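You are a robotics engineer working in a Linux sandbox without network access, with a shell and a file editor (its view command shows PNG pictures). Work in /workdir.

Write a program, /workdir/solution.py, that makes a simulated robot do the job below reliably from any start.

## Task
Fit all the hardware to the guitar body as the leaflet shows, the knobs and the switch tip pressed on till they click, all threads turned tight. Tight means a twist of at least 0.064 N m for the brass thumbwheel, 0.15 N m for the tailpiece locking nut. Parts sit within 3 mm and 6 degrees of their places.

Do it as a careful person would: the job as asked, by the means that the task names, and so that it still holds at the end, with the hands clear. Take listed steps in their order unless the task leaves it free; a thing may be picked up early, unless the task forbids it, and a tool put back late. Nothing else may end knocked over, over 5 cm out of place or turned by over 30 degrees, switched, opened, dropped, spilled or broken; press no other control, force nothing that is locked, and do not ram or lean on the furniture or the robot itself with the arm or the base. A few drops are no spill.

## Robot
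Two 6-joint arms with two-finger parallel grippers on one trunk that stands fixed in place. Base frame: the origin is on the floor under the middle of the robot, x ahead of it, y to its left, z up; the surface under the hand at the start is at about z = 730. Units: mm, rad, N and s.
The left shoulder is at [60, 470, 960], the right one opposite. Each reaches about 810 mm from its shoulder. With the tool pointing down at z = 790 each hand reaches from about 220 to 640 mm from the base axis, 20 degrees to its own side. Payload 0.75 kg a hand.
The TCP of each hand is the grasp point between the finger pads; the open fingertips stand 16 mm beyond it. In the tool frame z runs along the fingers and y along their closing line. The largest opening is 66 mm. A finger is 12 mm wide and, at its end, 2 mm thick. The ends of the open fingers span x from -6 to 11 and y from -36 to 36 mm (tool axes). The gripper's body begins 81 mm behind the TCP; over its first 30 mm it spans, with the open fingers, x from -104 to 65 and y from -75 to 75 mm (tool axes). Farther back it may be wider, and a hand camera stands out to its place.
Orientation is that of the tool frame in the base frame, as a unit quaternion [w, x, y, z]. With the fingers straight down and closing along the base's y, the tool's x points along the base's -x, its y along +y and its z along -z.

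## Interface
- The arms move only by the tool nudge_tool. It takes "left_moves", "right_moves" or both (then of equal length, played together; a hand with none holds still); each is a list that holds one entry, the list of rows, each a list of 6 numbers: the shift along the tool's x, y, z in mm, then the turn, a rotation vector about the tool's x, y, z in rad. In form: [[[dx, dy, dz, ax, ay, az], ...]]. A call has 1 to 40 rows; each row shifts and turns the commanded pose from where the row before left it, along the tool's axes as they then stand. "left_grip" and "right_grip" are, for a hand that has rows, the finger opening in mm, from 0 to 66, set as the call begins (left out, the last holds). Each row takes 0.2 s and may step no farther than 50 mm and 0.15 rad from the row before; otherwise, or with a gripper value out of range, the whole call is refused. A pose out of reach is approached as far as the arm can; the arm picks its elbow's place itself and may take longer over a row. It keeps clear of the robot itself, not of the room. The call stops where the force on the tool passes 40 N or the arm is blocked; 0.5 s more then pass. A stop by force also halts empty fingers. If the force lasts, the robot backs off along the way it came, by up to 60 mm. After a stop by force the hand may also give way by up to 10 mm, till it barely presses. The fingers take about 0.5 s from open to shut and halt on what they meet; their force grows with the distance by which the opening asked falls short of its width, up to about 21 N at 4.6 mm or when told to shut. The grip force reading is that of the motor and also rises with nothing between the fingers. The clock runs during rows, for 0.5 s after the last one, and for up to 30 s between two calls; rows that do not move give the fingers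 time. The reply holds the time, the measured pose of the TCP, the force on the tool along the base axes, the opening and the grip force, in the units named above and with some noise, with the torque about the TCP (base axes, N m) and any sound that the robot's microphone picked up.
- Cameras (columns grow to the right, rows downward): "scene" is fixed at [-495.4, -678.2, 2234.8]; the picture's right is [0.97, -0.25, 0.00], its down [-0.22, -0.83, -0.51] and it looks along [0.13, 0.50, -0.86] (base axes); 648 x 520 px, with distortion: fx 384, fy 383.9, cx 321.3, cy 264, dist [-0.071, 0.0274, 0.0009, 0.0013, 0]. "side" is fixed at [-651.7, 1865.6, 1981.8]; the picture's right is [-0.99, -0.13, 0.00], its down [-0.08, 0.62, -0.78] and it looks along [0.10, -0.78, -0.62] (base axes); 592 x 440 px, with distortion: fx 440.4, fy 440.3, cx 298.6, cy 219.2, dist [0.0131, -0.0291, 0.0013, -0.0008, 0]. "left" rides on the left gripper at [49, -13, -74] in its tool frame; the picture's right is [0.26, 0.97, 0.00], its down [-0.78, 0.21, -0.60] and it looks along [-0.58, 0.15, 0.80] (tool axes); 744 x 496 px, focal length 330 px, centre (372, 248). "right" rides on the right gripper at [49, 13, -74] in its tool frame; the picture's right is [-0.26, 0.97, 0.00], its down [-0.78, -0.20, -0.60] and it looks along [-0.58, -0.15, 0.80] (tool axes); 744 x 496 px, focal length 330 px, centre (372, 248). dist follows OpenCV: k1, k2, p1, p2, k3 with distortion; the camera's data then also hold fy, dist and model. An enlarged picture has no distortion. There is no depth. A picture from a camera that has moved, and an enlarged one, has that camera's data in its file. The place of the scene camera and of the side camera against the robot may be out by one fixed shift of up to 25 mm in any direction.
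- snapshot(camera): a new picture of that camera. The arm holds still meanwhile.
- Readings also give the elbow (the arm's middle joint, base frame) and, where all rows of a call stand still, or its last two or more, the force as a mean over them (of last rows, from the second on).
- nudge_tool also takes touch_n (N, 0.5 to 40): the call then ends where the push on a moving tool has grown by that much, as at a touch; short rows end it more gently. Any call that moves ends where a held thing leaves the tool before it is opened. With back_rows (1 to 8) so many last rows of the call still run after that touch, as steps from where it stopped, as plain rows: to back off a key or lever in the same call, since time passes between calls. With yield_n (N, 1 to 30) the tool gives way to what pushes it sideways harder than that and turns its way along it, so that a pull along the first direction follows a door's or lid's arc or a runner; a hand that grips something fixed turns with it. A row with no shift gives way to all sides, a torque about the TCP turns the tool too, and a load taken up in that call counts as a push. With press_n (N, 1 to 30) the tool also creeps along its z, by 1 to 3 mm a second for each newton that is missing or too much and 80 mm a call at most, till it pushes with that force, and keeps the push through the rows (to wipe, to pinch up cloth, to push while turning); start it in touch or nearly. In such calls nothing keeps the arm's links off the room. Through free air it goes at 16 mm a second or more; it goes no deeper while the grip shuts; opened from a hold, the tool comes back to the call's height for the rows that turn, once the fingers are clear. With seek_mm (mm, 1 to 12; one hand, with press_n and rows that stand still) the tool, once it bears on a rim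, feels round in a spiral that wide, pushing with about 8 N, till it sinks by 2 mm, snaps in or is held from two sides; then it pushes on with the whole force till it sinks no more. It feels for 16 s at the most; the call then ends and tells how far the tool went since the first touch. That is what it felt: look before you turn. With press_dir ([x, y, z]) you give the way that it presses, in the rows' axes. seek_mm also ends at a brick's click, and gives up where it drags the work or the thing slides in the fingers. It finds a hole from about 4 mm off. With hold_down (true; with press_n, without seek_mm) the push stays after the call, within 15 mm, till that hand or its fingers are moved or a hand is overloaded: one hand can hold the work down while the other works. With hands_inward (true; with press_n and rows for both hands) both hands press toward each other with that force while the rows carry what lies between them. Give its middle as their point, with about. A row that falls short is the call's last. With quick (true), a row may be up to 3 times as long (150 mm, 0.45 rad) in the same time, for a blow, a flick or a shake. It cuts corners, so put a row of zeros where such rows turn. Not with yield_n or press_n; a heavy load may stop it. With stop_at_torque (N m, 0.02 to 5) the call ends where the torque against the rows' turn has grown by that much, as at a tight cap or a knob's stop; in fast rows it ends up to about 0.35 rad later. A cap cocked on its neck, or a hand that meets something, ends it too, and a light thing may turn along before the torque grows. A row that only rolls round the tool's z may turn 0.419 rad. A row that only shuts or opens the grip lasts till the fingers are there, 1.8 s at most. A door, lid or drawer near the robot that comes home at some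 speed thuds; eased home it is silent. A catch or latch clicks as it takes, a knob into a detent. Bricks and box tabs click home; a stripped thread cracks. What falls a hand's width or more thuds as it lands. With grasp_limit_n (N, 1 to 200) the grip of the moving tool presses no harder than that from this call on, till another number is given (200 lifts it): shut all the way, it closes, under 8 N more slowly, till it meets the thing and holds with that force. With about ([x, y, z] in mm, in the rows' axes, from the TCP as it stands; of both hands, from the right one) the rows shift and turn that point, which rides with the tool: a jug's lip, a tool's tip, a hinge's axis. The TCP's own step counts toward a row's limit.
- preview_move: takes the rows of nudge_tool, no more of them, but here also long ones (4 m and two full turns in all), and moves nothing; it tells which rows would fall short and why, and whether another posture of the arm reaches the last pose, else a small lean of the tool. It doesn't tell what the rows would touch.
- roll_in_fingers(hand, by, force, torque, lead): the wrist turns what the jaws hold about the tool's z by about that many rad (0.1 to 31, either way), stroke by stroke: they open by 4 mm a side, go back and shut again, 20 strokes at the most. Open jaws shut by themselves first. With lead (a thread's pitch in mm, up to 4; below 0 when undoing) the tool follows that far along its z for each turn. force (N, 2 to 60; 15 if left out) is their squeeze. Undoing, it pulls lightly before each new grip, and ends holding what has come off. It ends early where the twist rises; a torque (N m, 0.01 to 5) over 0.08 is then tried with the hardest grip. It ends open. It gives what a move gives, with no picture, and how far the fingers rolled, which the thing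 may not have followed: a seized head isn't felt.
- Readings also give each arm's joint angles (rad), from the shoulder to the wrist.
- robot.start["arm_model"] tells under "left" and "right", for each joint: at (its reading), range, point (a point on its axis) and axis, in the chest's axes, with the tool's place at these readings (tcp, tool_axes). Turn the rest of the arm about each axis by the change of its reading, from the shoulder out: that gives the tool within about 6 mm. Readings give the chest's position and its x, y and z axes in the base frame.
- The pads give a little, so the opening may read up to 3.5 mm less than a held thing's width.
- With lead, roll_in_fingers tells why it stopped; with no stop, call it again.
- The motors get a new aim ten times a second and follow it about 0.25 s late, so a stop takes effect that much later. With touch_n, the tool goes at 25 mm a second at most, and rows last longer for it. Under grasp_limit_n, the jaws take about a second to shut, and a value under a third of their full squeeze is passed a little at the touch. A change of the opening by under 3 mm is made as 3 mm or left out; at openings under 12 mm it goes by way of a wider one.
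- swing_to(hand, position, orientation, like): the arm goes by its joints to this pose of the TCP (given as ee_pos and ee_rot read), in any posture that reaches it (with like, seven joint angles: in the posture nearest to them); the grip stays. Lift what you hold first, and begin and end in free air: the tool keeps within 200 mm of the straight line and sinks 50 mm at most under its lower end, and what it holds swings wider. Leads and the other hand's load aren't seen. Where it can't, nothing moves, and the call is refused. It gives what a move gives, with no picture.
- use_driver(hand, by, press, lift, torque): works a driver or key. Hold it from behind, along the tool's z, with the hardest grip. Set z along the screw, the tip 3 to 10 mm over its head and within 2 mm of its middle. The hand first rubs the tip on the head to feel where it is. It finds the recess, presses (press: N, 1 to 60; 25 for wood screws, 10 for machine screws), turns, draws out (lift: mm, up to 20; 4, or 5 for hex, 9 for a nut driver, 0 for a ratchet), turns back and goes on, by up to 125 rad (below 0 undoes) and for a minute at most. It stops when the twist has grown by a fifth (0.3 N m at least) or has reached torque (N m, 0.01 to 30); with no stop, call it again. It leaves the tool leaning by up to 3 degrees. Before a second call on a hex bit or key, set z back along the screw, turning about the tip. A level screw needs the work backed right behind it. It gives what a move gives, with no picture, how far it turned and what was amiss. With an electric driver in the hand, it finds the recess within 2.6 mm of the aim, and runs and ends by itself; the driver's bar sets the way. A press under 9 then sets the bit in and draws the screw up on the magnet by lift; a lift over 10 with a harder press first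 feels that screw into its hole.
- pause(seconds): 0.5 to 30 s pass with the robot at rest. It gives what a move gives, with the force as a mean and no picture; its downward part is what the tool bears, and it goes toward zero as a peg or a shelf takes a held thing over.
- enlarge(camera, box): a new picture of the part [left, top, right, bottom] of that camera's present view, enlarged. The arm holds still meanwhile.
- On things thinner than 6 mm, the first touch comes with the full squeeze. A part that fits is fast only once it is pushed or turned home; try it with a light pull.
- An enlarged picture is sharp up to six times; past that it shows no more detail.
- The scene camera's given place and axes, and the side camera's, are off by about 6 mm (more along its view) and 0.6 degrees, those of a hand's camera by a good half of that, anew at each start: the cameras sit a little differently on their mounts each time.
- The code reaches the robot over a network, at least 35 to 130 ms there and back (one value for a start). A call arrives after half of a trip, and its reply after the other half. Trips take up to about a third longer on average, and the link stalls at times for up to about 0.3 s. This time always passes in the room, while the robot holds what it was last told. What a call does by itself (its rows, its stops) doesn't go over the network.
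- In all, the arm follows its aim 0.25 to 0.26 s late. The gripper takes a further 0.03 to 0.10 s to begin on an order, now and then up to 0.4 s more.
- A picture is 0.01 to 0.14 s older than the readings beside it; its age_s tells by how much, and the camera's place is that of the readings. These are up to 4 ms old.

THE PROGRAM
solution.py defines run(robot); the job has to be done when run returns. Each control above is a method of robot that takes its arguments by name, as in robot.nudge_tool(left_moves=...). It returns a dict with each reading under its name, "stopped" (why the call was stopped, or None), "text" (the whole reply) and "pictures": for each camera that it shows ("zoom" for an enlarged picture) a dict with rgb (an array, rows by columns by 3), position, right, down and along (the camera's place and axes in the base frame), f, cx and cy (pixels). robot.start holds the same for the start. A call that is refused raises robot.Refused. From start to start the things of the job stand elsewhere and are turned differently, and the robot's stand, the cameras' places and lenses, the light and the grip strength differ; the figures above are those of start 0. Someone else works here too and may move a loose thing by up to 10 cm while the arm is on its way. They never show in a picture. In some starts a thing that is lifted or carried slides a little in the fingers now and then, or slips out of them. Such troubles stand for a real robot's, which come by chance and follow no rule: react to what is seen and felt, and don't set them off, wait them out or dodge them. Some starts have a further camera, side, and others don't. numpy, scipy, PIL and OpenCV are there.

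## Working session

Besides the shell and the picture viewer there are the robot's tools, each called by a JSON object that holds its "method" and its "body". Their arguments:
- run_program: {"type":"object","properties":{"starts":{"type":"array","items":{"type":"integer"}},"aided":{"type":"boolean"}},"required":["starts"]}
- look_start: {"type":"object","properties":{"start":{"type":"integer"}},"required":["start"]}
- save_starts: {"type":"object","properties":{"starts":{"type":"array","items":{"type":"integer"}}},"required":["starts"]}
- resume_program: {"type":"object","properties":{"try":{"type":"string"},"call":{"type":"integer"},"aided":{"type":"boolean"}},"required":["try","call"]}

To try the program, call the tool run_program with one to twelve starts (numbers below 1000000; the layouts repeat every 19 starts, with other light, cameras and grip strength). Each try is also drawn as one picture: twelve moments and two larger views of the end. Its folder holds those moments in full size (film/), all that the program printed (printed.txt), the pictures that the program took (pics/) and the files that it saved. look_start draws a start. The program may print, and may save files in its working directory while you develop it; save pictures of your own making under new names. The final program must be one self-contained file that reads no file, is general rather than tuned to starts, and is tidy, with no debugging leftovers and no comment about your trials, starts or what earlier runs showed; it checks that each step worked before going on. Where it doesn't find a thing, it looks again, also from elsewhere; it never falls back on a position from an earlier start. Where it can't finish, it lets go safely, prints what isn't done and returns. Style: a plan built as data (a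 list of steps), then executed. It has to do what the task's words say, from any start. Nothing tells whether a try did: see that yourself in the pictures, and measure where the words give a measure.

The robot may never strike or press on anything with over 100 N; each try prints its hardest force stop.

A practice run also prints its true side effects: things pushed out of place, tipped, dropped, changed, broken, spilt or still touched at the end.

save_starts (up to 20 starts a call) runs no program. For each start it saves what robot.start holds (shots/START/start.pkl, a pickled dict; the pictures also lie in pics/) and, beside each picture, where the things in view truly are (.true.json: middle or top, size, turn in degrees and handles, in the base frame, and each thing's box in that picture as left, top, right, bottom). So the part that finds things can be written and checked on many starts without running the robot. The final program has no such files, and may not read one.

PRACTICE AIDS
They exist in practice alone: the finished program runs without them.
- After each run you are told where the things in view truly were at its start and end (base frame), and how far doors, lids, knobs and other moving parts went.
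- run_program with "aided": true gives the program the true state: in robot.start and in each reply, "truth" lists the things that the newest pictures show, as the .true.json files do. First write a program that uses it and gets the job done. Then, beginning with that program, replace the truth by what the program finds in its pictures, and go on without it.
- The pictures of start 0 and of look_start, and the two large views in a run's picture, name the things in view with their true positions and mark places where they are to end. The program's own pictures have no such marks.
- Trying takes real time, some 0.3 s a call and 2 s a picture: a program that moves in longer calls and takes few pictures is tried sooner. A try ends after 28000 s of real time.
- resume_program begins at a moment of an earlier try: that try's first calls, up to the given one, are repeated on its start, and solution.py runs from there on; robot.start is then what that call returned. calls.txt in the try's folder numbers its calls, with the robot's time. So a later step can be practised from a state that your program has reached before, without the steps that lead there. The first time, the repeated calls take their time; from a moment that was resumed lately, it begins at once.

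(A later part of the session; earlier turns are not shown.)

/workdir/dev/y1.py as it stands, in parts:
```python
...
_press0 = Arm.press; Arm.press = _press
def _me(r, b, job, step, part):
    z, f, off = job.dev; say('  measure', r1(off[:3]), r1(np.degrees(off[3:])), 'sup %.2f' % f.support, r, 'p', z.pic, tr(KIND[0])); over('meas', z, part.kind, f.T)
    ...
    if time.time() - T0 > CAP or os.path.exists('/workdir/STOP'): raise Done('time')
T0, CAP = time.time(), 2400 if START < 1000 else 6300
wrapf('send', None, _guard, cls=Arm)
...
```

```bash
cd /workdir; cat src/k_job.py src/i_grasp.py
```

```text
# ----------------------------------------------------------------------------
# The job.
# ----------------------------------------------------------------------------
@dataclass
class Step:
    kind: Kind
    place: tuple
    entry: float        # heights of the part's underside: where it meets its place,
    loose: float        # where it is let go,
    seat: float         # and where it ends
    fasten: str
    colour: str = ""
    twist: float = 0.0      # N m, to make it tight
    pitch: float = 0.0
    push: float = 0.0       # N, to start it onto its place
    snap: float = 0.0       # N, to make it click

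    def __str__(self):
        return f"{self.colour} {self.kind.name} at {self.place}".strip()


PLAN = [
    *[Step(WHEEL, xy, 62.5, 48.7, 43.7, "screw", twist=0.064, pitch=0.78) for xy in POSTS],
    Step(BRIDGE, (0, 48), 62.5, 49.5, 49.5, "lay"),
    *[Step(SHIM, xy, TOP, 38.5, FLOOR, "sink") for xy in CAVITIES],
    *[Step(PICKUP, xy, TOP, 33.5, 33.5, "lay") for xy in CAVITIES],
    *[Step(SURROUND, xy, 53.0, TOP, TOP, "lay") for xy in CAVITIES],
    Step(TAILPIECE, (0, 102), 64.0, 45.0, 45.0, "lay"),
    *[Step(NUT, xy, 64.0, 62.6, 56.9, "screw", twist=0.15, pitch=0.9) for xy in STUDS],
    *[Step(KNOB, xy, 54.0, 45.9, 44.5, "click", "white", snap=14) for xy in VOLUME_POTS],
    *[Step(KNOB, xy, 54.0, 45.9, 44.5, "click", "black", snap=14) for xy in TONE_POTS],
    Step(TIP, SWITCH, 59.0, 52.5, 48.5, "click", push=8, snap=11),
]

EVERYWHERE = grid(-195, 195, -480, 480, 30)
ENDS = np.array([xy for xy in grid(-195, 165, -450, 450, 30)
                 if height_at(BARE, xy) < FLOOR and not -200 < xy[1] < 0])


class Job:
    def __init__(self, robot, plan):
        self.robot, self.left_to_do, self.bench = robot, list(plan), Bench()
        self.arms = [Arm(robot, side) for side in ("left", "right")]
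        self.arm = None             # the one at work; the other is parked
        self.last_seen = None       # where a part went missing

    def use(self, arm):
        if self.arm not in (arm, None):
            park(self.arm)
        self.arm = arm
        if not arm.awake:
            wake(arm, self.bench)
        return arm

    def begin(self):
        for arm in self.arms:
            arm.calibrate_mount(self.robot.start["pictures"][arm.side])
            arm.swing(parked(arm))

    # -- Finding the parts

    def missing(self):
        needed = Counter((step.kind, step.colour) for step in self.left_to_do)
        return needed - Counter((p.kind, p.colour) for p in self.bench.parts if not p.fitted)

    def take_stock(self):
        """Looks, ever farther, till every part that is still needed is known."""
        rounds = [(ENDS, 230), (EVERYWHERE, 230), (EVERYWHERE, 170)]
        if self.last_seen is not None:
            rounds.insert(0, (EVERYWHERE[np.linalg.norm(EVERYWHERE - self.last_seen[:2], axis=1) < 125], 210))
        for places, distance in rounds:
            for arm in sorted(self.arms, key=lambda a: a is not self.arm):
                mine = places[(places[:, 1] > -60) == (arm.side == "left")]
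                if len(mine) and self.missing():
                    self.search(self.use(arm), mine, distance)
        self.last_seen = None

    def search(self, arm, places, distance):
        levels = (8, 50) if height_at(BARE, places).max() > FLOOR else (8,)
        found = recognise(tour(arm, self.bench, places, distance), self.bench, self.bench.parts, levels)
        doubtful = []
        for part in sorted(found, key=lambda p: -p.merit):
            if part.merit > 0.58 and (part.kind, part.colour) in self.missing():
                self.bench.parts.append(part)
            elif part.kind.round and not any(overlap(part, p, 8) for p in self.bench.parts if not p.kind.round):
                doubtful.append(part)
        for part in doubtful[:6]:
            if arm.side == "left" and any(kind.round for kind, _ in self.missing()) or part.merit > 0.45:
                with suppress(Lost):
                    part = self.inspect(part)
                    if (part.kind, part.colour) in self.missing():
                        self.bench.parts.append(part)

    def inspect(self, part):
        """Looks at a small part closely from two sides: what it is, how it lies, and where its hole is."""
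        arm = self.use(self.arms[int(part.middle[1] < -60)])
        for attempt in range(2):
            axis = unit(part.T[:3, 2] * (1, 1, 0))
            ways = (axis, -axis) if abs(part.T[2, 2]) < 0.6 else heading(np.array([0.6, 2.6]) + attempt)
            views = [peer(arm, self.bench, part.middle, 25, 0.85 * way - EZ) for way in ways]
            part = identify(views, part.middle, self.bench.heights(loose=False))
            if part.merit > 0.3 and not is_false(views, part) and orient(views, part):
                return part
        raise Lost(f"no part is to be seen at {part.middle.round()}")

    def part_for(self, step):
        self.take_stock()
        parts = [p for p in self.bench.parts if (p.kind, p.colour) == (step.kind, step.colour) and not p.fitted]
        if not parts:
            raise Trouble(f"no {step.kind.name} is to be found")
        return min(parts, key=lambda p: norm(p.middle[:2] - step.place))

    # -- Fitting one part

    def seat_of(self, step):
        """A surround goes where its pickup is; all else where the leaflet says."""
        for part in self.bench.parts:
            if step.kind is SURROUND and part.kind is PICKUP and part.fitted and norm(part.T[:2, 3] - step.place) < 3:
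                return pose((*part.T[:2, 3], step.seat), about_axis(2, np.arctan2(part.T[1, 0], part.T[0, 0])))
        return pose((*step.place, step.seat))

    def carry(self, step, part):
        """Brings a part onto its place, by way of other places where one hold won't do."""
        for _ in range(7):
            if part.kind in CAPS and not part.oriented and abs(part.T[2, 2]) < 0.6:
                seen = self.inspect(part)
                part.kind, part.T, part.colour, part.oriented = seen.kind, seen.T, seen.colour, True
                if (part.kind, part.colour) != (step.kind, step.colour):
                    raise Trouble(f"that is a {part.kind.name}")
            route = Route(self.arms, self.bench, part, at_height(self.seat_of(step), step.loose))
            arm = self.use(route.arm)
            if pick(route, self.bench, part):
                T, home = route.next_stop()
                if home:
                    insert(arm, self.bench, T, step.entry, step.push)
                    if not step.push:
                        lower(arm, T, 2.5)
                    return
                set_down(arm, self.bench, T)
        raise Trouble(f"the {part.kind.name} doesn't get to its place")

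    def fit(self, step):
        part = self.part_for(step)
        try:
            if norm(part.T[:2, 3] - step.place) > 2.5 or part.T[2, 3] > step.entry - 1:
                self.carry(step, part)
            getattr(self, step.fasten)(step, part)
        except Lost:
            self.last_seen = part.middle
            self.bench.parts.remove(part)
            raise
        part.fitted = True

    def measure(self, step, part, leeway=1):
        """Sees how a part sits on its place. Tells whether it is home."""
        arm, seat = self.arm, self.seat_of(step)
        arm.grip(66)
        zoom = zoom_on(arm, self.bench, part)
        part.T = seat @ min(spins(part.kind), key=lambda S: norm(gap(seat @ S, part.T)[3:])) if not part.kind.round else seat
        fits = [fit_edges([zoom], part.kind.edges, at_height(part.T, z), [0.7, 0.7, rise, lean, lean, 0.03], (16, 10, 6, 4, 3, 2))
                for z, rise, lean in ((step.seat, 0.3, 0.006), (step.seat, 2, 0.04), (step.loose + 2, 2, 0.04))]
        fit = max(fits, key=lambda f: f.support + 0.06 * (f is fits[0]))
        if fit.support < 0.35:
            raise Lost(f"the {step} isn't to be seen there")
        off, part.T = gap(part.T, fit.T), fit.T
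        self.dev = zoom, fit, off
        return max(norm(off[:2]) / 2.2, abs(off[2]) / 1.5, norm(off[3:5]) / (4 * DEG)) < leeway

    def tamp(self, part, point, forces, over=None):
        """Presses on a point with the tips of the shut fingers. Gives the height at which they rest."""
        space = Space(self.bench, part, width=0)
        poses = pose(point) @ spins(KNOB) @ np.array([poke(a * DEG) for a in range(-42, 49, 6) if a])[:, None]
        costs = np.array([space.costs(arm, poses) + 0.3 * (arm is not self.arm) for arm in self.arms])
        best = np.unravel_index(costs.argmin(), costs.shape)
        if np.isinf(costs[best]):
            raise Trouble(f"no hand can press on the {part.kind.name}")
        arm, T = self.use(self.arms[best[0]]), poses[best[1:]]
        tip = apply(inverse(T), point)
        hover(arm, T, 20, grip=0)
        look(arm, self.bench)
        reach(arm, shifted(T, 4 * EZ), tip, (1.0, 2))
        for depth in (-1, -3):
            arm.move(shifted(T, depth * EZ), 2, tip, learn=0)
        arm.press(forces, tip, point[:2] if over is None else over)
        height = apply(arm.tool, tip)[2]
        arm.ease()
        arm.move(drawn_in(arm, shifted(T, HOVER * EZ)), 8)
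        return height

    def lay(self, step, part):
        if self.arm.held:
            self.arm.press([3], part.T[:3, 3])
            let_go(self.arm, self.bench)
        for _ in range(3):
            if self.measure(step, part):
                return
            kind = part.kind
            top = apply(part.T, kind.points * (0.9 if kind is SURROUND else 0.6) + (kind.height + kind.crown) * EZ)
            self.tamp(part, top[top[:, 2].argmax()], [8])
        raise Trouble(f"the {step} doesn't lie flat")

    def sink(self, step, part):
        """The fingers don't fit in the cavity: the part is let down into it and then pressed flat."""
        if self.arm.held:
            let_go(self.arm, self.bench)
        part.T, top = self.seat_of(step), step.seat + part.kind.height
        for x in (0, 20, -20, 0):
            height = self.tamp(part, np.r_[step.place, top] + x * EX, [6]) - top
            if height < -2:
                raise Lost(f"the {step} isn't there")
            if height < 2.5 and x == 0:
                return
        raise Trouble(f"the {step} doesn't lie flat")

    def click(self, step, part):
        """Presses a part on, first while it is held and then, if it hasn't clicked, with the fingertips."""
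        arm, forces = self.arm, step.snap * np.linspace(0.7, 1.3, 10)
        if arm.held and not arm.clicks:
            with suppress(Trouble):
                arm.press(forces, part.middle, step.place)
        if arm.held:
            let_go(arm, self.bench)
        for harder in (1, 1, 1.2, 1.2, 1.5):
            if self.measure(step, part, leeway=2.5) and any(arm.clicks for arm in self.arms):
                return
            self.tamp(part, apply(part.T, 2 * part.kind.middle), harder * forces, step.place)
        if not self.measure(step, part):
            raise Trouble(f"the {step} doesn't click home")

    def screw(self, step, part):
        if self.arm.held:
            self.arm.press([3], part.T[:3, 3])
            let_go(self.arm, self.bench)
        part.T = self.seat_of(step)
        screwing = Screwing(self.arms, self.bench, step, part)
        self.use(screwing.arm)
        if not screwing.work():
            print(f"{step}: it turns no farther, but the twist could not be felt")

    # -- The whole

    def put_away(self, arm):
        """Puts down what a hand holds: on a free place, else where it came from, else where it is."""
        with suppress(Trouble):
            space = Space(self.bench, arm.held)
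            stops, costs = map(np.array, zip((arm.held.origin, 1), *space.stages(arm.held.kind)))
            set_down(arm, self.bench, best_stop(arm, space, stops, costs)[0])
        if holds_on(arm):
            with suppress(Trouble):
                set_down(arm, self.bench, arm.held.origin)
        if holds_on(arm):
            with suppress(Trouble):
                lower(arm, at_height(held_at(arm), TABLE), 0)
            let_go(arm, self.bench)

    def recover(self):
        """Empties the hand and brings it clear."""
        arm = self.arm
        if holds_on(arm):
            self.put_away(arm)
        if arm.held:
            arm.held, self.last_seen = None, arm.tool[:3, 3]
        arm.grip(min(arm.opening + 10, 66))
        rise(arm)

    def attempt(self, step):
        """Tries a step till it is done, some times at the most. Tells whether it is."""
        for arm in self.arms:
            arm.clicks = 0
            arm.jolt(2)
        for _ in range(6):
            try:
                self.fit(step)
                return True
            except Exception as trouble:
                print(f"{step}: {trouble}")
            with suppress(Exception):
                self.recover()
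        return False

    def work(self):
        self.begin()
        while self.left_to_do and self.attempt(self.left_to_do[0]):
            self.left_to_do.pop(0)
        for _ in range(3):
            with suppress(Trouble):
                return park(self.arm)


def run(robot):
    job = Job(robot, PLAN)
    try:
        job.work()
    finally:
        for step in job.left_to_do:
            print("not done:", step)
# ----------------------------------------------------------------------------
# Planning how to hold a part, and where to set it down if one hold won't bring it home.
# ----------------------------------------------------------------------------
HOVER = 32.0            # a hand takes its last look from this far above a part
GAPS = (16, 10, 6)      # how much wider than a part the fingers open, as there is room
MOVE_COST = 2.0
FULL_TURN = 48          # a stroke goes by notches, so many to a turn


def side_hold(tilt, low):
    """The tool's pose on an upright part, with the fingers' lowest corner this far up its side."""
    R = pointing(0, tilt)
    anchor = R @ (PAD_X + 3.9 * np.tanh(tilt / 0.5), 0, FINGER_END)
    lowest = min((R @ (PAD_X + 4.9 * s, 0, FINGER_END))[2] for s in PAIR)
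    return pose((-anchor[0], 0, low - lowest), R)


def poke(tilt):
    """The tool's pose with the lowest corner of the shut fingers on a point."""
    R = pointing(0, tilt)
    return pose(-min((R @ (PAD_X + 4.6 * s, 0, FINGER_END) for s in PAIR), key=lambda p: p[2]), R)


def backed_off(poses):
    """The tool's poses from which it takes its last look before it goes to these."""
    return poses_of(poses[..., :3, 3] + HOVER * unit(EZ - poses[..., :3, 2]), poses[..., :3, :3])


def cap_hold(kind, tilt, depth):
    """The tool's pose on a cap, from any side, with the fingers' ends this far past its middle."""
    R = pointing(0, tilt)
    return pose(kind.middle + np.cos(tilt) * EZ - R @ (PAD_X, 0, FINGER_END - depth), R)


def holds(kind):
    """The ways to hold a part, as poses of the tool in its frame, and what each costs."""
    if kind in CAPS:
        found = [(cap_hold(kind, a * DEG, depth), cost)
                 for a in range(-180, 180, 5) for depth, cost in ((5.5, 0), (3.5, 0.15), (1.5, 0.45))]
    else:
        found = [(side_hold(a * DEG, kind.low - deeper), cost)
                 for a in range(-50, 51, 5) for deeper, cost in ((4, 0), (0, 0.4))]
    return map(np.array, zip(*found))


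def spins(kind):
    """The turns about its upright axis that leave a part as it is."""
    return poses_of(np.zeros(3), about_axis(2, np.arange(0, 360, 15 if kind.round else 180) * DEG))


def squared(kind, T, across):
    """A round part's pose, spun about its axis so that its y points across."""
    x = cross(across, T[:3, 2])
    if not kind.round or norm(x) < 0.03:
        return T
    return pose(T[:3, 3], np.c_[unit(x), cross(T[:3, 2], unit(x)), T[:3, 2]])


class Space:
    """The room that the things on the bench leave to a hand that works on a part."""

    def __init__(self, bench, part, width=None):
        self.width = part.kind.width if width is None else width
        self.ground = bench.heights(part)
        self.near, self.far = widened(self.ground, 1), widened(self.ground, 13)

    def clearance(self, poses, points, heights):
        points = carried(poses, points)
        return (points[..., 2] - height_at(heights, points)).min(-1)

    def finger_costs(self, poses):
        """For each gap, what it costs to bring the fingers to these poses and to open them so."""
        costs, clear = [], self.clearance(poses, finger_points(self.width), self.near)
        for k, extra in enumerate(GAPS[::-1]):
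            clear = np.minimum(clear, self.clearance(poses, finger_points(self.width + extra), self.near))
            costs.append(np.where(clear > -2, 1.5 * short_of(clear, 0.6), np.inf) + (0.9, 0.3, 0)[k])
        return np.array(costs[::-1])

    def opening(self, T):
        return self.width + GAPS[self.finger_costs(T).argmin()]

    def costs(self, arm, poses):
        """How awkward these poses of the tool are for an arm; infinite where it can't take them."""
        shape, poses = poses.shape[:-2], poses.reshape(-1, 4, 4)
        costs = np.full(len(poses), np.inf)
        index = np.flatnonzero((abs(poses[:, 2, 1]) < 0.5) & (poses[:, 2, 2] < -0.55))
        room = np.minimum(arm.room(poses[index]), arm.room(pose(HOVER * EZ) @ poses[index]))
        index, room = index[room > -0.1], room[room > -0.1]
        room = np.minimum(room, arm.room(backed_off(poses[index])) + 0.05)
        index, room = index[room > -0.1], room[room > -0.1]
        body = self.clearance(poses[index], BODY_POINTS, self.far)
        index, room, body = index[body > 1], room[body > 1], body[body > 1]
        R = poses[index, :3, :3]
        costs[index] = (self.finger_costs(poses[index]).min(0) + 1.5 * short_of(room, 0.25) + 20 * short_of(room, 0)
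                        + 0.03 * short_of(body, 20) + 0.3 * short_of(body, 7) + 10 * R[:, 2, 1] ** 2
                        + 2.2 * (1 + R[:, 2, 2]) + 0.4 * (1 + R[:, 2] @ arm.mount[:3, 2]))
        return costs.reshape(shape)

    def stages(self, kind):
        """Poses in which a part can be set down on the guitar or the board, and what each costs."""
        free = sum(cv2.distanceTransform((self.ground == z).astype(np.uint8), cv2.DIST_L2, 3) for z in (0, TOP))
        ways = [about_axis(2, a * DEG) for a in range(0, 180, 180 if kind.round else 15)]
        ways += [about_axis(2, a * DEG) @ ON_SIDE for a in range(0, 360, 20) if kind in CAPS]
        found = []
        while (room := free.max() - kind.width / 2) > (12 if kind.round else 2):
            cell = np.unravel_index(free.argmax(), free.shape)
            place = np.r_[MAP_CORNER + cell, self.ground[cell]]
            paint(free, circle(place, 45 if kind.round else 22), 0)
            for R in ways:
                lies = R[2, 2] < 0.5
                T = pose(place + lies * (EZ * kind.width / 2 - R @ kind.middle), R)
                under, beside = (height_at(self.ground, apply(T, p)) - place[2]
                                 for p in (0.75 * kind.points, kind.points + 6 * kind.normals))
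                if not under.any() and beside.max() <= 0:
                    found.append((T, 0.3 * lies + 0.02 * (1 + lies) * short_of(room, 25)))
        return found


def best_stop(arm, space, stops, costs):
    """The cheapest of these poses for the part that an arm holds, spun as suits it best; and its index.

    Where none will do as the part is held, it goes back to where it came from."""
    poses = stops[:, None] @ spins(arm.held.kind)
    total = space.costs(arm, poses @ inverse(arm.held.T)) + costs[:, None]
    best = np.unravel_index(total.argmin(), total.shape)
    return (arm.held.origin, None) if np.isinf(total[best]) else (poses[best], best[0])


class Route:
    """The cheapest way for a part from where it lies to its seat: which arm takes it first, and how."""

    def __init__(self, arms, bench, part, seat):
        self.kind, self.space = part.kind, Space(bench, part)
        self.plan(arms, part, [(seat, 0)])
        if self.cost > 2 * MOVE_COST + 0.5:
            self.plan(arms, part, [(seat, 0)] + self.space.stages(part.kind))
        if np.isinf(self.cost):
            raise Trouble(f"no hand can bring the {part.kind.name} at {part.middle.round()} to its place")

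    def plan(self, arms, part, stops):
        stops, stop_costs = map(np.array, zip(*stops))
        ways, way_costs = holds(self.kind)
        ways = spins(self.kind) @ ways[:, None]
        costs = np.array([[self.space.costs(arm, T @ ways).min(1) for arm in arms] for T in stops])
        self.stops, self.rest = stops, np.r_[0, np.full(len(stops) - 1, np.inf)]
        for _ in range(4):
            onward = (costs + self.rest[:, None, None]).min(0) + way_costs + MOVE_COST
            self.rest[1:] = ((costs + onward).min((1, 2)) + stop_costs)[1:]
        # A long part at the end of the reach may be taken with the pads a little askew to its sides.
        skews = np.array([0] if self.kind.round else range(-12, 13, 2)) * DEG
        start = squared(self.kind, part.T, cross(EZ, part.T[:3, 2]))
        start = np.array([turned(start, a * start[:3, 0], part.middle) @ ways for a in skews])
        total = (np.array([self.space.costs(arm, start) for arm in arms]) + onward[:, None, :, None]
                 + (1.5 * (skews != 0) + 12 * abs(skews))[:, None, None])
        first = np.unravel_index(total.argmin(), total.shape)
        self.cost, self.arm, self.tool = total[first], arms[first[0]], start[first[1:]]

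    def next_stop(self):
        """Where the part that is now held goes: its pose there, and whether that is its seat."""
        T, index = best_stop(self.arm, self.space, self.stops, self.rest)
        return T, index == 0


def stroke(arms, space, part, lows):
    """The arm and the tool's poses, in order, of the longest sweep that turns a part down its thread."""
    turns = poses_of(np.zeros(3), about_axis(2, -2 * np.pi * np.arange(2 * FULL_TURN) / FULL_TURN))
    best = 0, None, None
    for arm, tilt, low in product(arms, range(-35, 46, 5), lows):
        poses = pose(part.T[:3, 3]) @ turns @ side_hold(tilt * DEG, low)
        costs, q = space.costs(arm, poses), arm.joints_for(poses)
        room = arm.chain.room(q)
        fine = (costs < 3) & (space.finger_costs(poses)[:2].min(0) < 1) & (abs(q - np.roll(q, 1, axis=0)).max(1) < 0.35)
        for least in (0.02, 0.12, 0.22):
            for first, last in np.flatnonzero(np.diff(np.r_[0, fine & (room > least), 0])).reshape(-1, 2):
                cost = costs[first:last].mean() + 0.2 * (low - lows[0]) + short_of(room[first], 0.3)
                worth = min(last - first, 30) ** 0.5 / (1 + cost) + 1e-3 * (last - first)
                if last - first > 4 and worth > best[0]:
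                    best = worth, arm, poses[first:last]
    if best[1] is None:
        raise Trouble(f"no hand can turn the {part.kind.name}")
    return best[1:]
```

```bash
cd /workdir; sed -i 's/def _me(r, b, job, step, part):/def _me(r, b, job, step, part, **k):/; s/2400 if START < 1000/900 if START < 1000/' dev/y1.py; for s in 247 252 264 255; do echo "=== $s"; grep -v "  look" runs/033_start$s/detail.txt | grep "^\[" | cut -c1-170 | awk '/STEP white/{exit} {print}' | grep -v "seen\|identify\|reach" | head -32; done
```

```text
=== 247
[2 4s] STEP switch tip at (88, -134)
[47 96s]  SEARCH [('piece', [129.0, 290.0, 13.0], 0.93), ('wheel', [33.0, 340.0, 10.0], 0.91), ('knob', [-134.0, 377.0, 5.0], 0.88), ('knob', [-84.0, 293.0, 8.0], 0.87), 
[75 142s]  SEARCH [('round', [101.0, -334.0, 11.0], 0.98), ('round', [101.0, -258.0, 11.0], 0.97), ('ickup', [9.0, -419.0, 1.0], 0.93), ('shim', [-120.0, -319.0, 5.0], 0.
[77 167s]  PICK switch tip [-43.4, 365.9, 5.5] left tilt -38 cost 6.2
[93 187s]   hold [-0.4, 0.3, 0.1] [-0.0, -0.3, 0.0] sup 0.79 w 9.7 p 28 [-44.8, 359.4, 26.0] T-
[93 187s]  STAGE [-71.0, 0.0, 42.0] [0.0, 0.0, 1.0] tilt 50
[99 197s]   hold [-0.4, -0.1, 0.5] [0.1, -0.2, -0.2] sup 0.92 w 9.7 p 30 [-71.0, -1.9, 56.6] T[-73.0, -2.0, 56.5] t1
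[100 199s]    bring [-71.0, 0.0, 46.0] miss [0.1, 1.5, -3.9] z 42.1 Fz 4  T[-73.0, 2.0, 42.5] t1
[101 200s]    bring [-71.0, 0.0, 40.0] miss [0.9, -1.1, 1.9] z 41.9 Fz 6  T[-72.0, -1.0, 42.5] t0
[107 212s]  PICK switch tip [-70.1, -1.1, 49.5] right tilt -5 cost 2.1
[119 226s]   hold [0.1, -0.1, -0.0] [-0.0, -0.4, -0.0] sup 0.80 w 9.7 p 33 [-72.5, -4.0, 61.7] T[-73.0, -4.0, 61.5] t1
[119 226s]  INSERT tilt -5
[125 235s]   hold [0.1, 0.0, -0.3] [0.0, -0.2, 0.0] sup 0.81 w 9.7 p 35 [88.1, -134.9, 68.4] T[88.0, -135.0, 68.5] t1
[126 236s]    bring [88.0, -134.0, 62.0] miss [-0.3, -0.7, -1.0] z 61.0 Fz 2  T[88.0, -135.0, 60.5] t1
[127 238s]    bring [88.0, -134.0, 55.8] miss [-0.2, 0.2, 1.7] z 57.5 Fz 4  T[88.0, -134.0, 57.5] t1
[128 239s]    press 4.8 [87.8, -133.8, 63.8] F [6.0, 2.0, 6.0]  T[88.0, -134.0, 56.5] t1
[129 240s]    press 6.4 [87.7, -134.0, 62.6] F [-9.0, -6.0, 7.0]  T[88.0, -134.0, 54.5] t0
[130 241s]    press 7.2 [87.9, -133.9, 61.9] F [2.0, -0.0, 9.0]  T[88.0, -134.0, 54.5] t0
[131 243s]    press 8.0 [88.0, -133.8, 60.8] F [-6.0, -4.0, 9.0]  T[88.0, -134.0, 53.5] t0
[132 243s]   hold [0.9, 0.3, -0.6] [-0.9, 2.1, -0.1] sup 0.84 w 9.7 p 36 [87.9, -134.6, 54.0] T[88.0, -134.0, 53.5] t0
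[133 244s]    press 7.7 [87.9, -134.4, 61.7] F [-8.0, -6.0, 11.0]  T[88.0, -134.0, 53.5] t0
[134 245s]    press 8.4 [87.9, -134.4, 61.0] F [2.0, -1.0, 10.0]  T[88.0, -134.0, 52.5] t0
[135 246s]    HEARD : snap
[135 246s]    press 9.2 [87.8, -134.4, 56.8] F [-9.0, -7.0, 9.0] CLICK T[88.0, -134.0, 48.5] t0
[141 252s] RECOVER Traceback (most recent call last):
[142 252s] STEP switch tip at (88, -134)
[145 253s] RECOVER Traceback (most recent call last):
[146 254s] STEP switch tip at (88, -134)
[149 255s] RECOVER Traceback (most recent call last):
[150 256s] STEP switch tip at (88, -134)
[153 257s] RECOVER Traceback (most recent call last):
[154 258s] SKIPPED switch tip at (88, -134)
=== 252
[2 4s] STEP switch tip at (88, -134)
[53 111s]  SEARCH [('wheel', [33.0, 340.0, 10.0], 0.96), ('piece', [129.0, 290.0, 13.0], 0.94), ('wheel', [33.0, 288.0, 10.0], 0.89), ('knob', [-165.0, 268.0, 7.0], 0.85)
[84 158s]  SEARCH [('round', [101.0, -334.0, 11.0], 1.0), ('ickup', [129.0, -403.0, 1.0], 0.95), ('round', [101.0, -258.0, 11.0], 0.94), ('ickup', [-9.0, -258.0, 10.0], 0
[86 186s]  PICK switch tip [-43.4, 388.2, -3.5] left tilt 44 cost 6.6
[98 205s]   hold [-1.3, 0.2, -1.6] [-0.4, -0.3, -0.4] sup 0.75 w 9.9 p 32 [-43.2, 378.1, 19.8] T[-43.0, 389.0, 11.5] t90
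[98 205s]  STAGE [-71.0, 0.0, 42.0] [0.0, 0.0, 1.0] tilt -45
[104 216s]   hold [0.1, 0.0, -0.2] [-0.1, 0.3, -0.1] sup 0.82 w 9.9 p 34 [-71.7, 4.3, 52.8] T[-72.0, 4.0, 52.5] t1
[105 218s]    bring [-71.0, 0.0, 46.0] miss [0.6, 0.0, -0.6] z 45.4 Fz 4  T[-71.0, 0.0, 44.5] t0
[106 219s]    bring [-71.0, 0.0, 41.4] miss [0.1, -0.5, 1.1] z 42.6 Fz 5  T[-71.0, 0.0, 42.5] t0
[107 221s]    bring [-71.0, 0.0, 40.0] miss [0.6, -0.5, 2.7] z 42.7 Fz 5  T[-71.0, 0.0, 42.5] t0
[113 235s]  PICK switch tip [-70.5, -0.5, 49.5] right tilt -15 cost 2.2
[127 255s]   hold [0.1, -0.1, -0.2] [-0.2, -0.0, -0.0] sup 0.92 w 9.9 p 37 [-71.0, -1.0, 61.3] T[-71.0, -1.0, 61.5] t1
[127 255s]  INSERT tilt -15
[133 261s]   hold [-0.0, -0.1, 0.0] [0.2, 0.1, 0.1] sup 0.80 w 9.9 p 39 [86.3, -134.5, 67.6] T[87.0, -134.0, 67.5] t0
[134 263s]    bring [88.0, -134.0, 62.0] miss [-0.8, -0.2, -0.7] z 61.3 Fz 1  T[87.0, -134.0, 61.5] t0
[135 265s]    bring [88.0, -134.0, 55.8] miss [0.1, 0.2, 1.8] z 57.6 Fz 5  T[88.0, -134.0, 57.5] t1
[136 266s]    press 4.8 [87.7, -134.0, 63.3] F [-2.0, -1.0, 4.0]  T[88.0, -134.0, 55.5] t0
[137 267s]    press 6.4 [87.9, -133.8, 62.3] F [-5.0, -5.0, 8.0]  T[88.0, -134.0, 54.5] t0
[138 268s]    press 7.2 [87.8, -134.2, 61.4] F [-9.0, -6.0, 10.0]  T[88.0, -134.0, 53.5] t0
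[139 270s]    press 8.0 [87.6, -134.2, 61.2] F [1.0, -1.0, 7.0]  T[88.0, -134.0, 53.5] t0
[140 270s]   hold [0.4, 0.4, -0.1] [-1.5, 1.2, -0.4] sup 0.82 w 9.9 p 40 [88.0, -134.6, 53.9] T[88.0, -134.0, 53.5] t0
[141 271s]    press 7.7 [88.0, -134.5, 61.3] F [-8.0, -7.0, 10.0]  T[88.0, -134.0, 53.5] t1
[142 272s]    press 8.4 [88.0, -134.3, 61.0] F [13.0, 6.0, 6.0]  T[88.0, -134.0, 53.5] t1
[143 273s]    press 9.2 [88.0, -134.4, 61.1] F [-2.0, -3.0, 11.0]  T[88.0, -134.0, 53.5] t1
[144 274s]    press 9.9 [88.0, -134.4, 59.9] F [8.0, 5.0, 8.0]  T[88.0, -134.0, 52.5] t1
[145 276s]    HEARD : snap
[145 276s]    press 10.6 [87.9, -134.4, 56.7] F [-5.0, -5.0, 9.0] CLICK T[88.0, -134.0, 48.5] t1
[151 281s] RECOVER Traceback (most recent call last):
[152 282s] STEP switch tip at (88, -134)
[155 283s] RECOVER Traceback (most recent call last):
[156 284s] STEP switch tip at (88, -134)
[159 285s] RECOVER Traceback (most recent call last):
=== 264
[2 4s] STEP switch tip at (88, -134)
[38 68s]  SEARCH [('wheel', [33.0, 340.0, 10.0], 0.96), ('piece', [129.0, 290.0, 14.0], 0.95), ('knob', [-126.0, 251.0, 7.0], 0.88), ('knob', [-73.0, 265.0, 7.0], 0.87), 
[66 130s]  SEARCH [('round', [101.0, -334.0, 11.0], 1.0), ('round', [101.0, -258.0, 11.0], 0.98), ('ickup', [13.0, -404.0, 1.0], 0.95), ('shim', [-110.0, -258.0, 4.0], 0.
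[77 159s]  PICK switch tip [-61.9, 368.3, 5.8] left tilt -11 cost 7.0
[89 184s]   hold [-0.7, 0.1, 0.6] [0.0, 3.6, -0.7] sup 0.83 w 9.9 p 28 [-61.6, 374.6, 25.9] T-
[89 184s]  STAGE [-130.0, -50.4, 5.5] [-0.94, -0.34, 0.0] tilt -1
[95 194s]   hold [0.6, -0.0, -0.5] [-0.0, -5.3, 0.6] sup 0.75 w 9.9 p 30 [-130.4, -49.4, 18.9] T[-137.0, -52.0, 11.5] t88
[96 196s]    bring [-130.0, -50.4, 9.5] miss [0.1, -0.1, -0.4] z 9.1 Fz 3  T[-137.0, -53.0, 1.5] t93
[97 197s]    bring [-130.0, -50.4, 5.1] miss [-0.7, 0.9, 0.8] z 5.9 Fz 5  T[-137.0, -52.0, -1.5] t93
[98 198s]    bring [-130.0, -50.4, 3.5] miss [-0.5, 0.6, 2.4] z 5.9 Fz 6  T[-137.0, -52.0, -1.5] t93
[104 213s]  PICK switch tip [-137.5, -52.4, 5.5] right tilt 45 cost 4.4
[116 230s]   hold [-0.0, -0.1, -1.0] [0.1, -0.0, 0.1] sup 0.73 w 9.7 p 33 [-129.8, -49.6, 24.9] T[-138.0, -52.0, 16.5] t90
[116 230s]  INSERT tilt -45
[122 240s]   hold [0.2, 0.1, -0.1] [-0.1, 0.5, -0.1] sup 0.78 w 9.7 p 35 [87.2, -134.8, 67.8] T[87.0, -135.0, 67.5] t0
[123 241s]    bring [88.0, -134.0, 62.0] miss [-0.1, 0.1, -0.1] z 61.9 Fz 2  T[88.0, -134.0, 61.5] t1
[124 243s]    bring [88.0, -134.0, 55.8] miss [-0.2, 0.1, 2.7] z 58.5 Fz 5  T[88.0, -134.0, 58.5] t1
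[125 244s]    press 4.8 [88.0, -134.3, 64.7] F [-8.0, -5.0, 6.0]  T[88.0, -134.0, 57.5] t0
[126 246s]    press 6.4 [87.8, -134.3, 64.3] F [1.0, 0.0, 8.0]  T[88.0, -134.0, 56.5] t0
[127 247s]    press 7.2 [88.0, -134.5, 63.9] F [-7.0, -2.0, 10.0]  T[88.0, -134.0, 56.5] t0
[128 248s]    press 8.0 [87.9, -134.5, 63.8] F [1.0, 2.0, 8.0]  T[88.0, -134.0, 56.5] t0
[129 248s]   hold [0.2, -0.1, 0.2] [0.1, 1.1, 0.1] sup 0.82 w 9.7 p 36 [88.0, -134.3, 56.2] T[88.0, -134.0, 56.5] t0
[130 249s]    press 7.7 [87.8, -134.0, 62.6] F [0.0, 1.0, 7.0]  T[88.0, -134.0, 54.5] t1
[131 250s]    press 8.4 [87.2, -134.5, 62.2] F [20.0, 14.0, 0.0]  T[88.0, -134.0, 54.5] t3
[132 251s]    press 9.2 [87.0, -134.9, 62.1] F [9.0, 7.0, 9.0]  T[87.0, -135.0, 54.5] t5
[133 253s]    press 9.9 [87.2, -134.9, 61.0] F [-5.0, -4.0, 12.0]  T[87.0, -134.0, 53.5] t5
[134 254s]    press 10.6 [87.1, -134.9, 60.9] F [10.0, 7.0, 14.0]  T[87.0, -134.0, 53.5] t5
[135 255s]    press 11.4 [87.1, -135.0, 60.7] F [0.0, 0.0, 15.0]  T[87.0, -134.0, 53.5] t5
[136 256s]    press 12.1 [87.2, -135.1, 60.7] F [12.0, 9.0, 14.0]  T[87.0, -134.0, 53.5] t5
[137 257s]    press 12.8 [87.2, -135.0, 60.6] F [11.0, 9.0, 14.0]  T[87.0, -134.0, 53.5] t5
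[138 258s]    press 13.6 [87.2, -135.1, 60.5] F [8.0, 6.0, 14.0]  T[87.0, -135.0, 53.5] t5
[139 260s]    press 14.3 [87.3, -135.1, 60.3] F [-1.0, 2.0, 14.0]  T[87.0, -135.0, 52.5] t5
[145 265s] RECOVER Traceback (most recent call last):
=== 255
[2 4s] STEP switch tip at (88, -134)
[79 151s]  SEARCH [('knob', [-129.0, 337.0, 7.0], 0.95), ('piece', [129.0, 290.0, 13.0], 0.91), ('knob', [-167.0, 384.0, -2.0], 0.87), ('wheel', [33.0, 340.0, 10.0], 0.84
[110 198s]  SEARCH [('round', [101.0, -258.0, 12.0], 0.94), ('round', [101.0, -334.0, 11.0], 0.83), ('shim', [-163.0, -360.0, 5.0], 0.77), ('shim', [-110.0, -258.0, 5.0],
[120 229s]  PICK switch tip [-25.8, 242.1, 5.9] left tilt -5 cost 6.9
[132 258s]   hold [0.0, 0.2, -0.9] [-0.0, -2.6, 0.0] sup 0.90 w 9.9 p 48 [-34.5, 239.4, 25.4] T[-28.0, 243.0, 18.5] t91
[132 258s]  STAGE [-114.3, 113.8, 47.5] [-0.77, -0.64, 0.0] tilt -8
[138 270s]   hold [-0.3, -0.2, -0.4] [0.0, 5.0, -0.3] sup 0.95 w 9.9 p 50 [-114.4, 113.9, 62.1] T[-120.0, 110.0, 53.5] t93
[139 272s]    bring [-114.3, 113.8, 51.5] miss [0.3, -0.1, -0.1] z 51.4 Fz 2  T[-120.0, 110.0, 44.5] t88
[140 273s]    bring [-114.3, 113.8, 47.4] miss [0.1, 0.3, 0.3] z 47.7 Fz 3  T[-120.0, 110.0, 40.5] t88
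[141 275s]    bring [-114.3, 113.8, 45.5] miss [0.0, 0.3, 2.2] z 47.7 Fz 2  T[-120.0, 110.0, 40.5] t88
[147 288s]  PICK switch tip [-120.0, 109.3, 47.5] right tilt 45 cost 4.3
[162 306s]   hold [-2.6, -0.2, -0.9] [-0.1, 0.2, -0.1] sup 0.73 w 9.7 p 53 [-111.6, 113.1, 67.2] T[-118.0, 108.0, 59.5] t89
[162 306s]  INSERT tilt -45
[168 316s]   hold [0.4, 0.1, -0.1] [0.1, 1.2, 0.1] sup 0.75 w 9.7 p 55 [89.0, -134.4, 67.8] T[89.0, -134.0, 67.5] t0
[169 318s]    bring [88.0, -134.0, 62.0] miss [-0.5, -0.6, -1.7] z 60.3 Fz 3  T[87.0, -135.0, 60.5] t1
[170 319s]    bring [88.0, -134.0, 55.8] miss [0.4, 0.2, 1.7] z 57.5 Fz 5  T[88.0, -134.0, 57.5] t0
[171 320s]    press 4.8 [87.9, -134.1, 64.6] F [12.0, 7.0, 1.0]  T[88.0, -134.0, 56.5] t1
[172 322s]    press 6.4 [87.8, -133.8, 64.0] F [2.0, 3.0, 9.0]  T[88.0, -134.0, 56.5] t2
[173 323s]    press 7.2 [87.8, -133.8, 64.0] F [-0.0, 2.0, 10.0]  T[88.0, -134.0, 55.5] t2
[174 324s]    press 8.0 [87.5, -134.3, 62.6] F [1.0, 2.0, 10.0]  T[88.0, -134.0, 54.5] t2
[175 324s]   hold [0.3, 0.0, 0.5] [0.0, 2.8, 0.0] sup 0.53 w 9.7 p 56 [88.0, -134.0, 54.9] T[88.0, -134.0, 54.5] t2
[176 325s]    press 7.7 [87.8, -133.8, 61.4] F [-7.0, -1.0, 10.0]  T[88.0, -134.0, 53.5] t4
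[177 326s]    press 8.4 [87.5, -134.2, 61.2] F [13.0, 6.0, 11.0]  T[87.0, -134.0, 53.5] t4
[178 327s]    press 9.2 [87.4, -134.3, 61.0] F [4.0, 4.0, 11.0]  T[87.0, -134.0, 53.5] t4
[179 329s]    press 9.9 [87.5, -134.0, 60.8] F [2.0, 4.0, 12.0]  T[87.0, -134.0, 52.5] t4
[180 330s]    press 10.6 [87.4, -134.1, 60.5] F [7.0, 5.0, 13.0]  T[87.0, -134.0, 52.5] t4
[181 331s]    HEARD : snap
[181 331s]    press 11.4 [87.6, -134.1, 56.4] F [1.0, 5.0, 12.0] CLICK T[88.0, -134.0, 48.5] t4
[187 336s] RECOVER Traceback (most recent call last):
[188 337s] STEP switch tip at (88, -134)
[191 338s] RECOVER Traceback (most recent call last):
[192 339s] STEP switch tip at (88, -134)
```

```bash
cd /workdir; for s in 249 250 260; do echo "=== $s"; grep -v "  look" runs/033_start$s/detail.txt | grep "^\[" | cut -c1-130 | awk '/STEP white/{exit} /INSERT/{p=1} p{print}' | grep -v "seen\|identify\|reach" | head -30; done; echo == 253;  grep -v "  look" runs/033_start253/detail.txt | grep "^\[" | cut -c1-130 | awk '/STEP white/{exit} /PICK/{p=1} p{print}' | grep -v "identify" | head -24
```

```text
=== 249
[115 214s]  INSERT tilt -21
[121 220s]   hold [-0.0, -0.2, 0.1] [0.3, 1.4, 0.1] sup 0.62 w 10.0 p 35 [86.0, -134.9, 68.1] T[86.0, -135.0, 68.5] t179
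[122 222s]    bring [88.0, -134.0, 62.0] miss [-0.7, 0.1, -0.1] z 61.9 Fz 1  T[87.0, -134.0, 62.5] t179
[123 224s]    bring [88.0, -134.0, 55.8] miss [1.1, 0.4, 2.4] z 58.2 Fz 5  T[89.0, -133.0, 58.5] t179
[124 225s]    press 4.8 [86.9, -133.8, 65.6] F [10.0, 7.0, 2.0]  T[87.0, -133.0, 58.5] t179
[125 226s]    press 6.4 [86.9, -133.7, 65.8] F [-12.0, -8.0, 10.0]  T[87.0, -133.0, 58.5] t179
[126 227s]    press 7.2 [86.7, -133.9, 65.7] F [10.0, 6.0, 7.0]  T[87.0, -133.0, 58.5] t179
[127 228s]    press 8.0 [86.8, -133.6, 65.6] F [-10.0, -7.0, 11.0]  T[87.0, -133.0, 58.5] t179
[128 230s]    bring [88.0, -134.0, 67.0] miss [-1.2, -0.9, -1.7] z 65.3 Fz -4  T[87.0, -135.0, 66.5] t179
[129 231s]    bring [88.0, -134.0, 62.0] miss [-0.4, -0.1, -0.2] z 61.8 Fz 3  T[88.0, -134.0, 62.5] t179
[130 233s]    bring [88.0, -134.0, 55.8] miss [0.8, 1.0, 2.4] z 58.2 Fz 4  T[89.0, -133.0, 58.5] t179
[131 234s]    press 4.8 [87.9, -133.3, 65.9] F [14.0, 8.0, 1.0]  T[88.0, -133.0, 58.5] t179
[132 235s]    press 6.4 [84.9, -134.9, 65.8] F [2.0, 1.0, 3.0]  T[85.0, -135.0, 59.5] t179
[133 236s]    press 7.2 [85.8, -134.7, 65.9] F [-4.0, -3.0, 12.0]  T[86.0, -134.0, 59.5] t179
[134 237s]    press 8.0 [85.9, -134.6, 65.9] F [-1.0, -1.0, 16.0]  T[86.0, -134.0, 59.5] t179
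[135 239s]    bring [88.0, -134.0, 67.0] miss [0.3, 0.5, -2.1] z 64.9 Fz -5  T[89.0, -133.0, 65.5] t179
[137 239s]   hold [0.1, -0.1, -0.2] [0.2, 0.3, 0.1] sup 0.70 w 10.0 p 37 [88.2, -133.6, 65.4] T[89.0, -133.0, 66.5] t179
[138 240s]    bring [88.0, -134.0, 62.0] miss [0.5, 0.1, -0.9] z 61.1 Fz 2  T[89.0, -133.0, 61.5] t179
[139 242s]    bring [88.0, -134.0, 55.8] miss [1.3, 0.6, 2.8] z 58.6 Fz 6  T[89.0, -133.0, 58.5] t179
[140 243s]    press 4.8 [88.1, -133.7, 66.1] F [13.0, 7.0, 0.0]  T[88.0, -133.0, 58.5] t179
[141 244s]    press 6.4 [86.2, -134.5, 66.1] F [6.0, 3.0, 3.0]  T[87.0, -134.0, 59.5] t179
[142 245s]    press 7.2 [86.4, -134.2, 66.3] F [-11.0, -8.0, 11.0]  T[87.0, -134.0, 59.5] t179
[143 246s]    press 8.0 [86.5, -134.2, 66.3] F [-6.0, -6.0, 11.0]  T[87.0, -133.0, 59.5] t179
[144 248s]    bring [88.0, -134.0, 67.0] miss [-1.8, 0.3, -1.3] z 65.7 Fz -5  T[87.0, -134.0, 66.5] t179
[145 249s]    bring [88.0, -134.0, 62.0] miss [-0.1, -0.7, 0.5] z 62.5 Fz 1  T[88.0, -134.0, 62.5] t178
[146 251s]    bring [88.0, -134.0, 55.8] miss [-0.2, 0.7, 3.1] z 58.9 Fz 5  T[88.0, -133.0, 58.5] t179
[147 252s]    press 4.8 [87.7, -133.5, 66.5] F [1.0, 2.0, 4.0]  T[88.0, -133.0, 58.5] t179
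[148 253s]    press 6.4 [87.2, -133.9, 66.5] F [-7.0, -5.0, 8.0]  T[87.0, -133.0, 58.5] t179
[149 254s]    press 7.2 [87.2, -134.0, 66.3] F [7.0, 3.0, 13.0]  T[87.0, -133.0, 58.5] t179
[150 256s]    press 8.0 [87.2, -134.0, 66.5] F [-6.0, -5.0, 10.0]  T[87.0, -133.0, 58.5] t179
=== 250
[420 931s]  INSERT tilt -26
[427 950s]   hold [-0.1, -0.0, 0.3] [-0.0, 0.3, -0.0] sup 0.80 w 9.9 p 155 [87.5, -134.5, 65.6] T[88.0, -135.0, 65.5] t0
[428 951s]    bring [88.0, -134.0, 62.0] miss [-0.6, -0.2, -1.7] z 60.3 Fz 3  T[87.0, -134.0, 60.5] t0
[429 953s]    bring [88.0, -134.0, 55.8] miss [0.3, 0.2, 2.6] z 58.4 Fz 5  T[88.0, -134.0, 58.5] t1
[430 954s]    press 4.8 [87.6, -134.0, 64.1] F [20.0, 11.0, -1.0]  T[88.0, -134.0, 56.5] t1
[431 955s]    press 6.4 [87.8, -134.1, 63.7] F [-10.0, -5.0, 7.0]  T[88.0, -134.0, 56.5] t1
[432 956s]    press 7.2 [87.8, -134.0, 63.2] F [-10.0, -3.0, 7.0]  T[88.0, -134.0, 55.5] t1
[433 958s]    press 8.0 [88.0, -134.1, 62.1] F [6.0, 4.0, 9.0]  T[88.0, -134.0, 54.5] t1
[434 958s]   hold [0.0, 0.0, -0.0] [-0.0, 0.1, -0.0] sup 0.75 w 9.9 p 156 [88.1, -134.1, 54.7] T[88.0, -134.0, 54.5] t1
[435 959s]    press 7.7 [88.0, -134.2, 61.7] F [-1.0, 1.0, 8.0]  T[88.0, -134.0, 54.5] t1
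[436 960s]    press 8.4 [87.9, -134.2, 61.4] F [-6.0, -1.0, 8.0]  T[88.0, -134.0, 53.5] t1
[437 961s]    press 9.2 [87.9, -134.2, 60.8] F [13.0, 8.0, 11.0]  T[88.0, -134.0, 53.5] t1
[438 962s]    press 9.9 [88.2, -134.4, 60.4] F [10.0, 6.0, 10.0]  T[88.0, -134.0, 53.5] t1
[439 963s]    press 10.6 [87.9, -134.2, 60.3] F [16.0, 10.0, 10.0]  T[88.0, -134.0, 53.5] t1
[440 965s]    HEARD : snap
[440 965s]    press 11.4 [87.4, -134.6, 57.0] F [13.0, 9.0, 9.0] CLICK T[88.0, -134.0, 49.5] t2
[446 971s] RECOVER Traceback (most recent call last):
[447 972s] STEP switch tip at (88, -134)
[477 1038s]  SEARCH [] missing ['knob']
[522 1146s]  SEARCH [] missing ['knob']
[626 1350s]  SEARCH [] missing ['knob']
[710 1559s]  SEARCH [] missing ['knob']
[738 1608s]  SEARCH [] missing ['knob']
[873 1942s]  SEARCH [] missing ['knob']
[877 1944s] STEP switch tip at (88, -134)
[918 2024s]  SEARCH [] missing ['switch tip', 'knob']
[926 2041s]  SEARCH [] missing ['switch tip', 'knob']
[939 2085s]  SEARCH [] missing ['switch tip', 'knob']
[982 2201s]  SEARCH [] missing ['switch tip', 'knob']
[1097 2452s]  SEARCH [] missing ['switch tip', 'knob']
=== 260
[118 226s]  INSERT tilt 39
[124 235s]   hold [0.0, 0.1, 0.1] [-0.6, 0.4, 0.5] sup 0.71 w 9.7 p 35 [87.2, -134.5, 65.6] T[86.0, -136.0, 66.5] t1
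[125 237s]    bring [88.0, -134.0, 62.0] miss [-1.0, 0.7, 0.5] z 62.5 Fz 4  T[86.0, -135.0, 62.5] t1
[126 239s]    bring [88.0, -134.0, 55.8] miss [0.5, 1.1, 2.2] z 58.0 Fz 4  T[88.0, -134.0, 58.5] t3
[127 240s]    press 4.8 [87.5, -134.0, 65.3] F [15.0, 12.0, -1.0]  T[87.0, -135.0, 58.5] t9
[128 241s]    press 6.4 [87.2, -135.0, 63.7] F [-7.0, -4.0, 8.0]  T[87.0, -136.0, 56.5] t14
[129 242s]    press 7.2 [87.2, -134.7, 62.7] F [6.0, 7.0, 9.0]  T[87.0, -135.0, 56.5] t15
[130 243s]    press 8.0 [87.5, -134.6, 62.6] F [-6.0, -5.0, 9.0]  T[87.0, -135.0, 55.5] t14
[131 243s]   hold [-3.0, -0.3, 1.7] [1.2, -14.1, -0.8] sup 0.82 w 9.7 p 36 [89.4, -131.8, 55.7] T[87.0, -135.0, 55.5] t14
[132 245s]    bring [88.0, -134.0, 67.0] miss [-2.1, -0.4, -0.9] z 66.1 Fz 1  T[85.0, -136.0, 67.5] t0
[133 246s]    bring [88.0, -134.0, 62.0] miss [-1.4, -0.8, -1.0] z 61.0 Fz 2  T[85.0, -137.0, 61.5] t0
[134 248s]    bring [88.0, -134.0, 55.8] miss [0.6, 1.3, 1.7] z 57.5 Fz 2  T[87.0, -135.0, 58.5] t4
[135 249s]    press 4.8 [88.4, -133.1, 64.8] F [18.0, 15.0, -0.0]  T[87.0, -135.0, 58.5] t5
[136 250s]    press 6.4 [85.3, -138.3, 63.0] F [-6.0, -5.0, 1.0]  T[85.0, -138.0, 57.5] t33
[137 250s]   hold [2.8, 0.2, 3.3] [-0.8, 6.0, 0.5] sup 0.42 w 9.8 p 37 [84.5, -139.4, 51.4] T[85.0, -138.0, 57.5] t33
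[138 251s]    press 7.7 [85.5, -138.5, 56.2] F [-12.0, -9.0, 11.0]  T[86.0, -138.0, 55.5] t36
[145 258s] STEP switch tip at (88, -134)
[170 318s]  SEARCH [('h tip', [12.0, 25.0, 47.0], 0.64)] missing []
[172 325s]  PICK switch tip [12.4, 25.2, 47.1] left tilt -6 cost 3.5
[177 332s] RECOVER the switch tip isn't at [12. 25. 47.]
[179 334s] STEP switch tip at (88, -134)
[221 421s]  SEARCH [] missing ['switch tip']
[226 435s]  SEARCH [] missing ['switch tip']
[238 464s]  SEARCH [] missing ['switch tip']
[279 561s]  SEARCH [] missing ['switch tip']
[338 703s]  SEARCH [] missing ['switch tip']
[381 818s]  SEARCH [] missing ['switch tip']
[426 932s]  SEARCH [] missing ['switch tip']
[496 1095s]  SEARCH [] missing ['switch tip']
[496 1095s] RECOVER no switch tip is to be found
== 253
[65 127s]  PICK switch tip [-184.9, 156.8, -1.6] right tilt -20 cost 3.7
[70 142s]   seen switch tip [-185.1, 156.4, -1.6] [-0.0, 0.01, 1.0] merit 0.50 p 23
[70 142s]  PICK switch tip [-185.1, 156.4, -1.6] right tilt 35 cost 11.4
[76 165s]   seen switch tip [-184.6, 155.7, -1.3] [0.0, -0.01, -1.0] merit 0.74 p 25
[80 171s]   reach [1.6, 2.6, 6.3] n 4
[90 186s]   reach [9.2, 1.6, 7.2] n 7
[90 186s] RECOVER the fingers meet something on their way down
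[92 190s] STEP switch tip at (88, -134)
[94 206s]  PICK switch tip [-184.6, 155.7, -1.3] left tilt 40 cost 11.7
[99 215s]   seen switch tip [-180.8, 162.7, -0.5] [0.01, -0.0, -1.0] merit 0.71 p 27
[102 236s]  PICK switch tip [-180.8, 162.7, -0.5] right tilt 35 cost 14.0
[107 244s]   seen switch tip [-180.9, 159.6, -0.3] [0.0, -0.0, -1.0] merit 0.76 p 29
[111 250s]   reach [-0.8, 2.9, 6.5] n 4
[119 261s]   reach [-0.0, 2.8, 8.1] n 7
[119 261s] RECOVER the fingers meet something on their way down
[121 264s] STEP switch tip at (88, -134)
[121 264s]  PICK switch tip [-180.9, 159.6, -0.3] right tilt 35 cost 13.7
[126 280s]   seen switch tip [-181.1, 159.4, -0.3] [0.0, -0.0, -1.0] merit 0.74 p 31
[130 285s]   reach [2.2, -1.3, -1.0] n 4
[139 297s]   reach [7.3, -0.4, 6.1] n 7
[139 297s] RECOVER the fingers meet something on their way down
[141 300s] STEP switch tip at (88, -134)
[141 300s]  PICK switch tip [-181.1, 159.4, -0.3] right tilt 35 cost 13.6
[146 316s]   seen switch tip [-181.1, 160.6, -0.0] [0.0, 0.0, -1.0] merit 0.81 p 33
```

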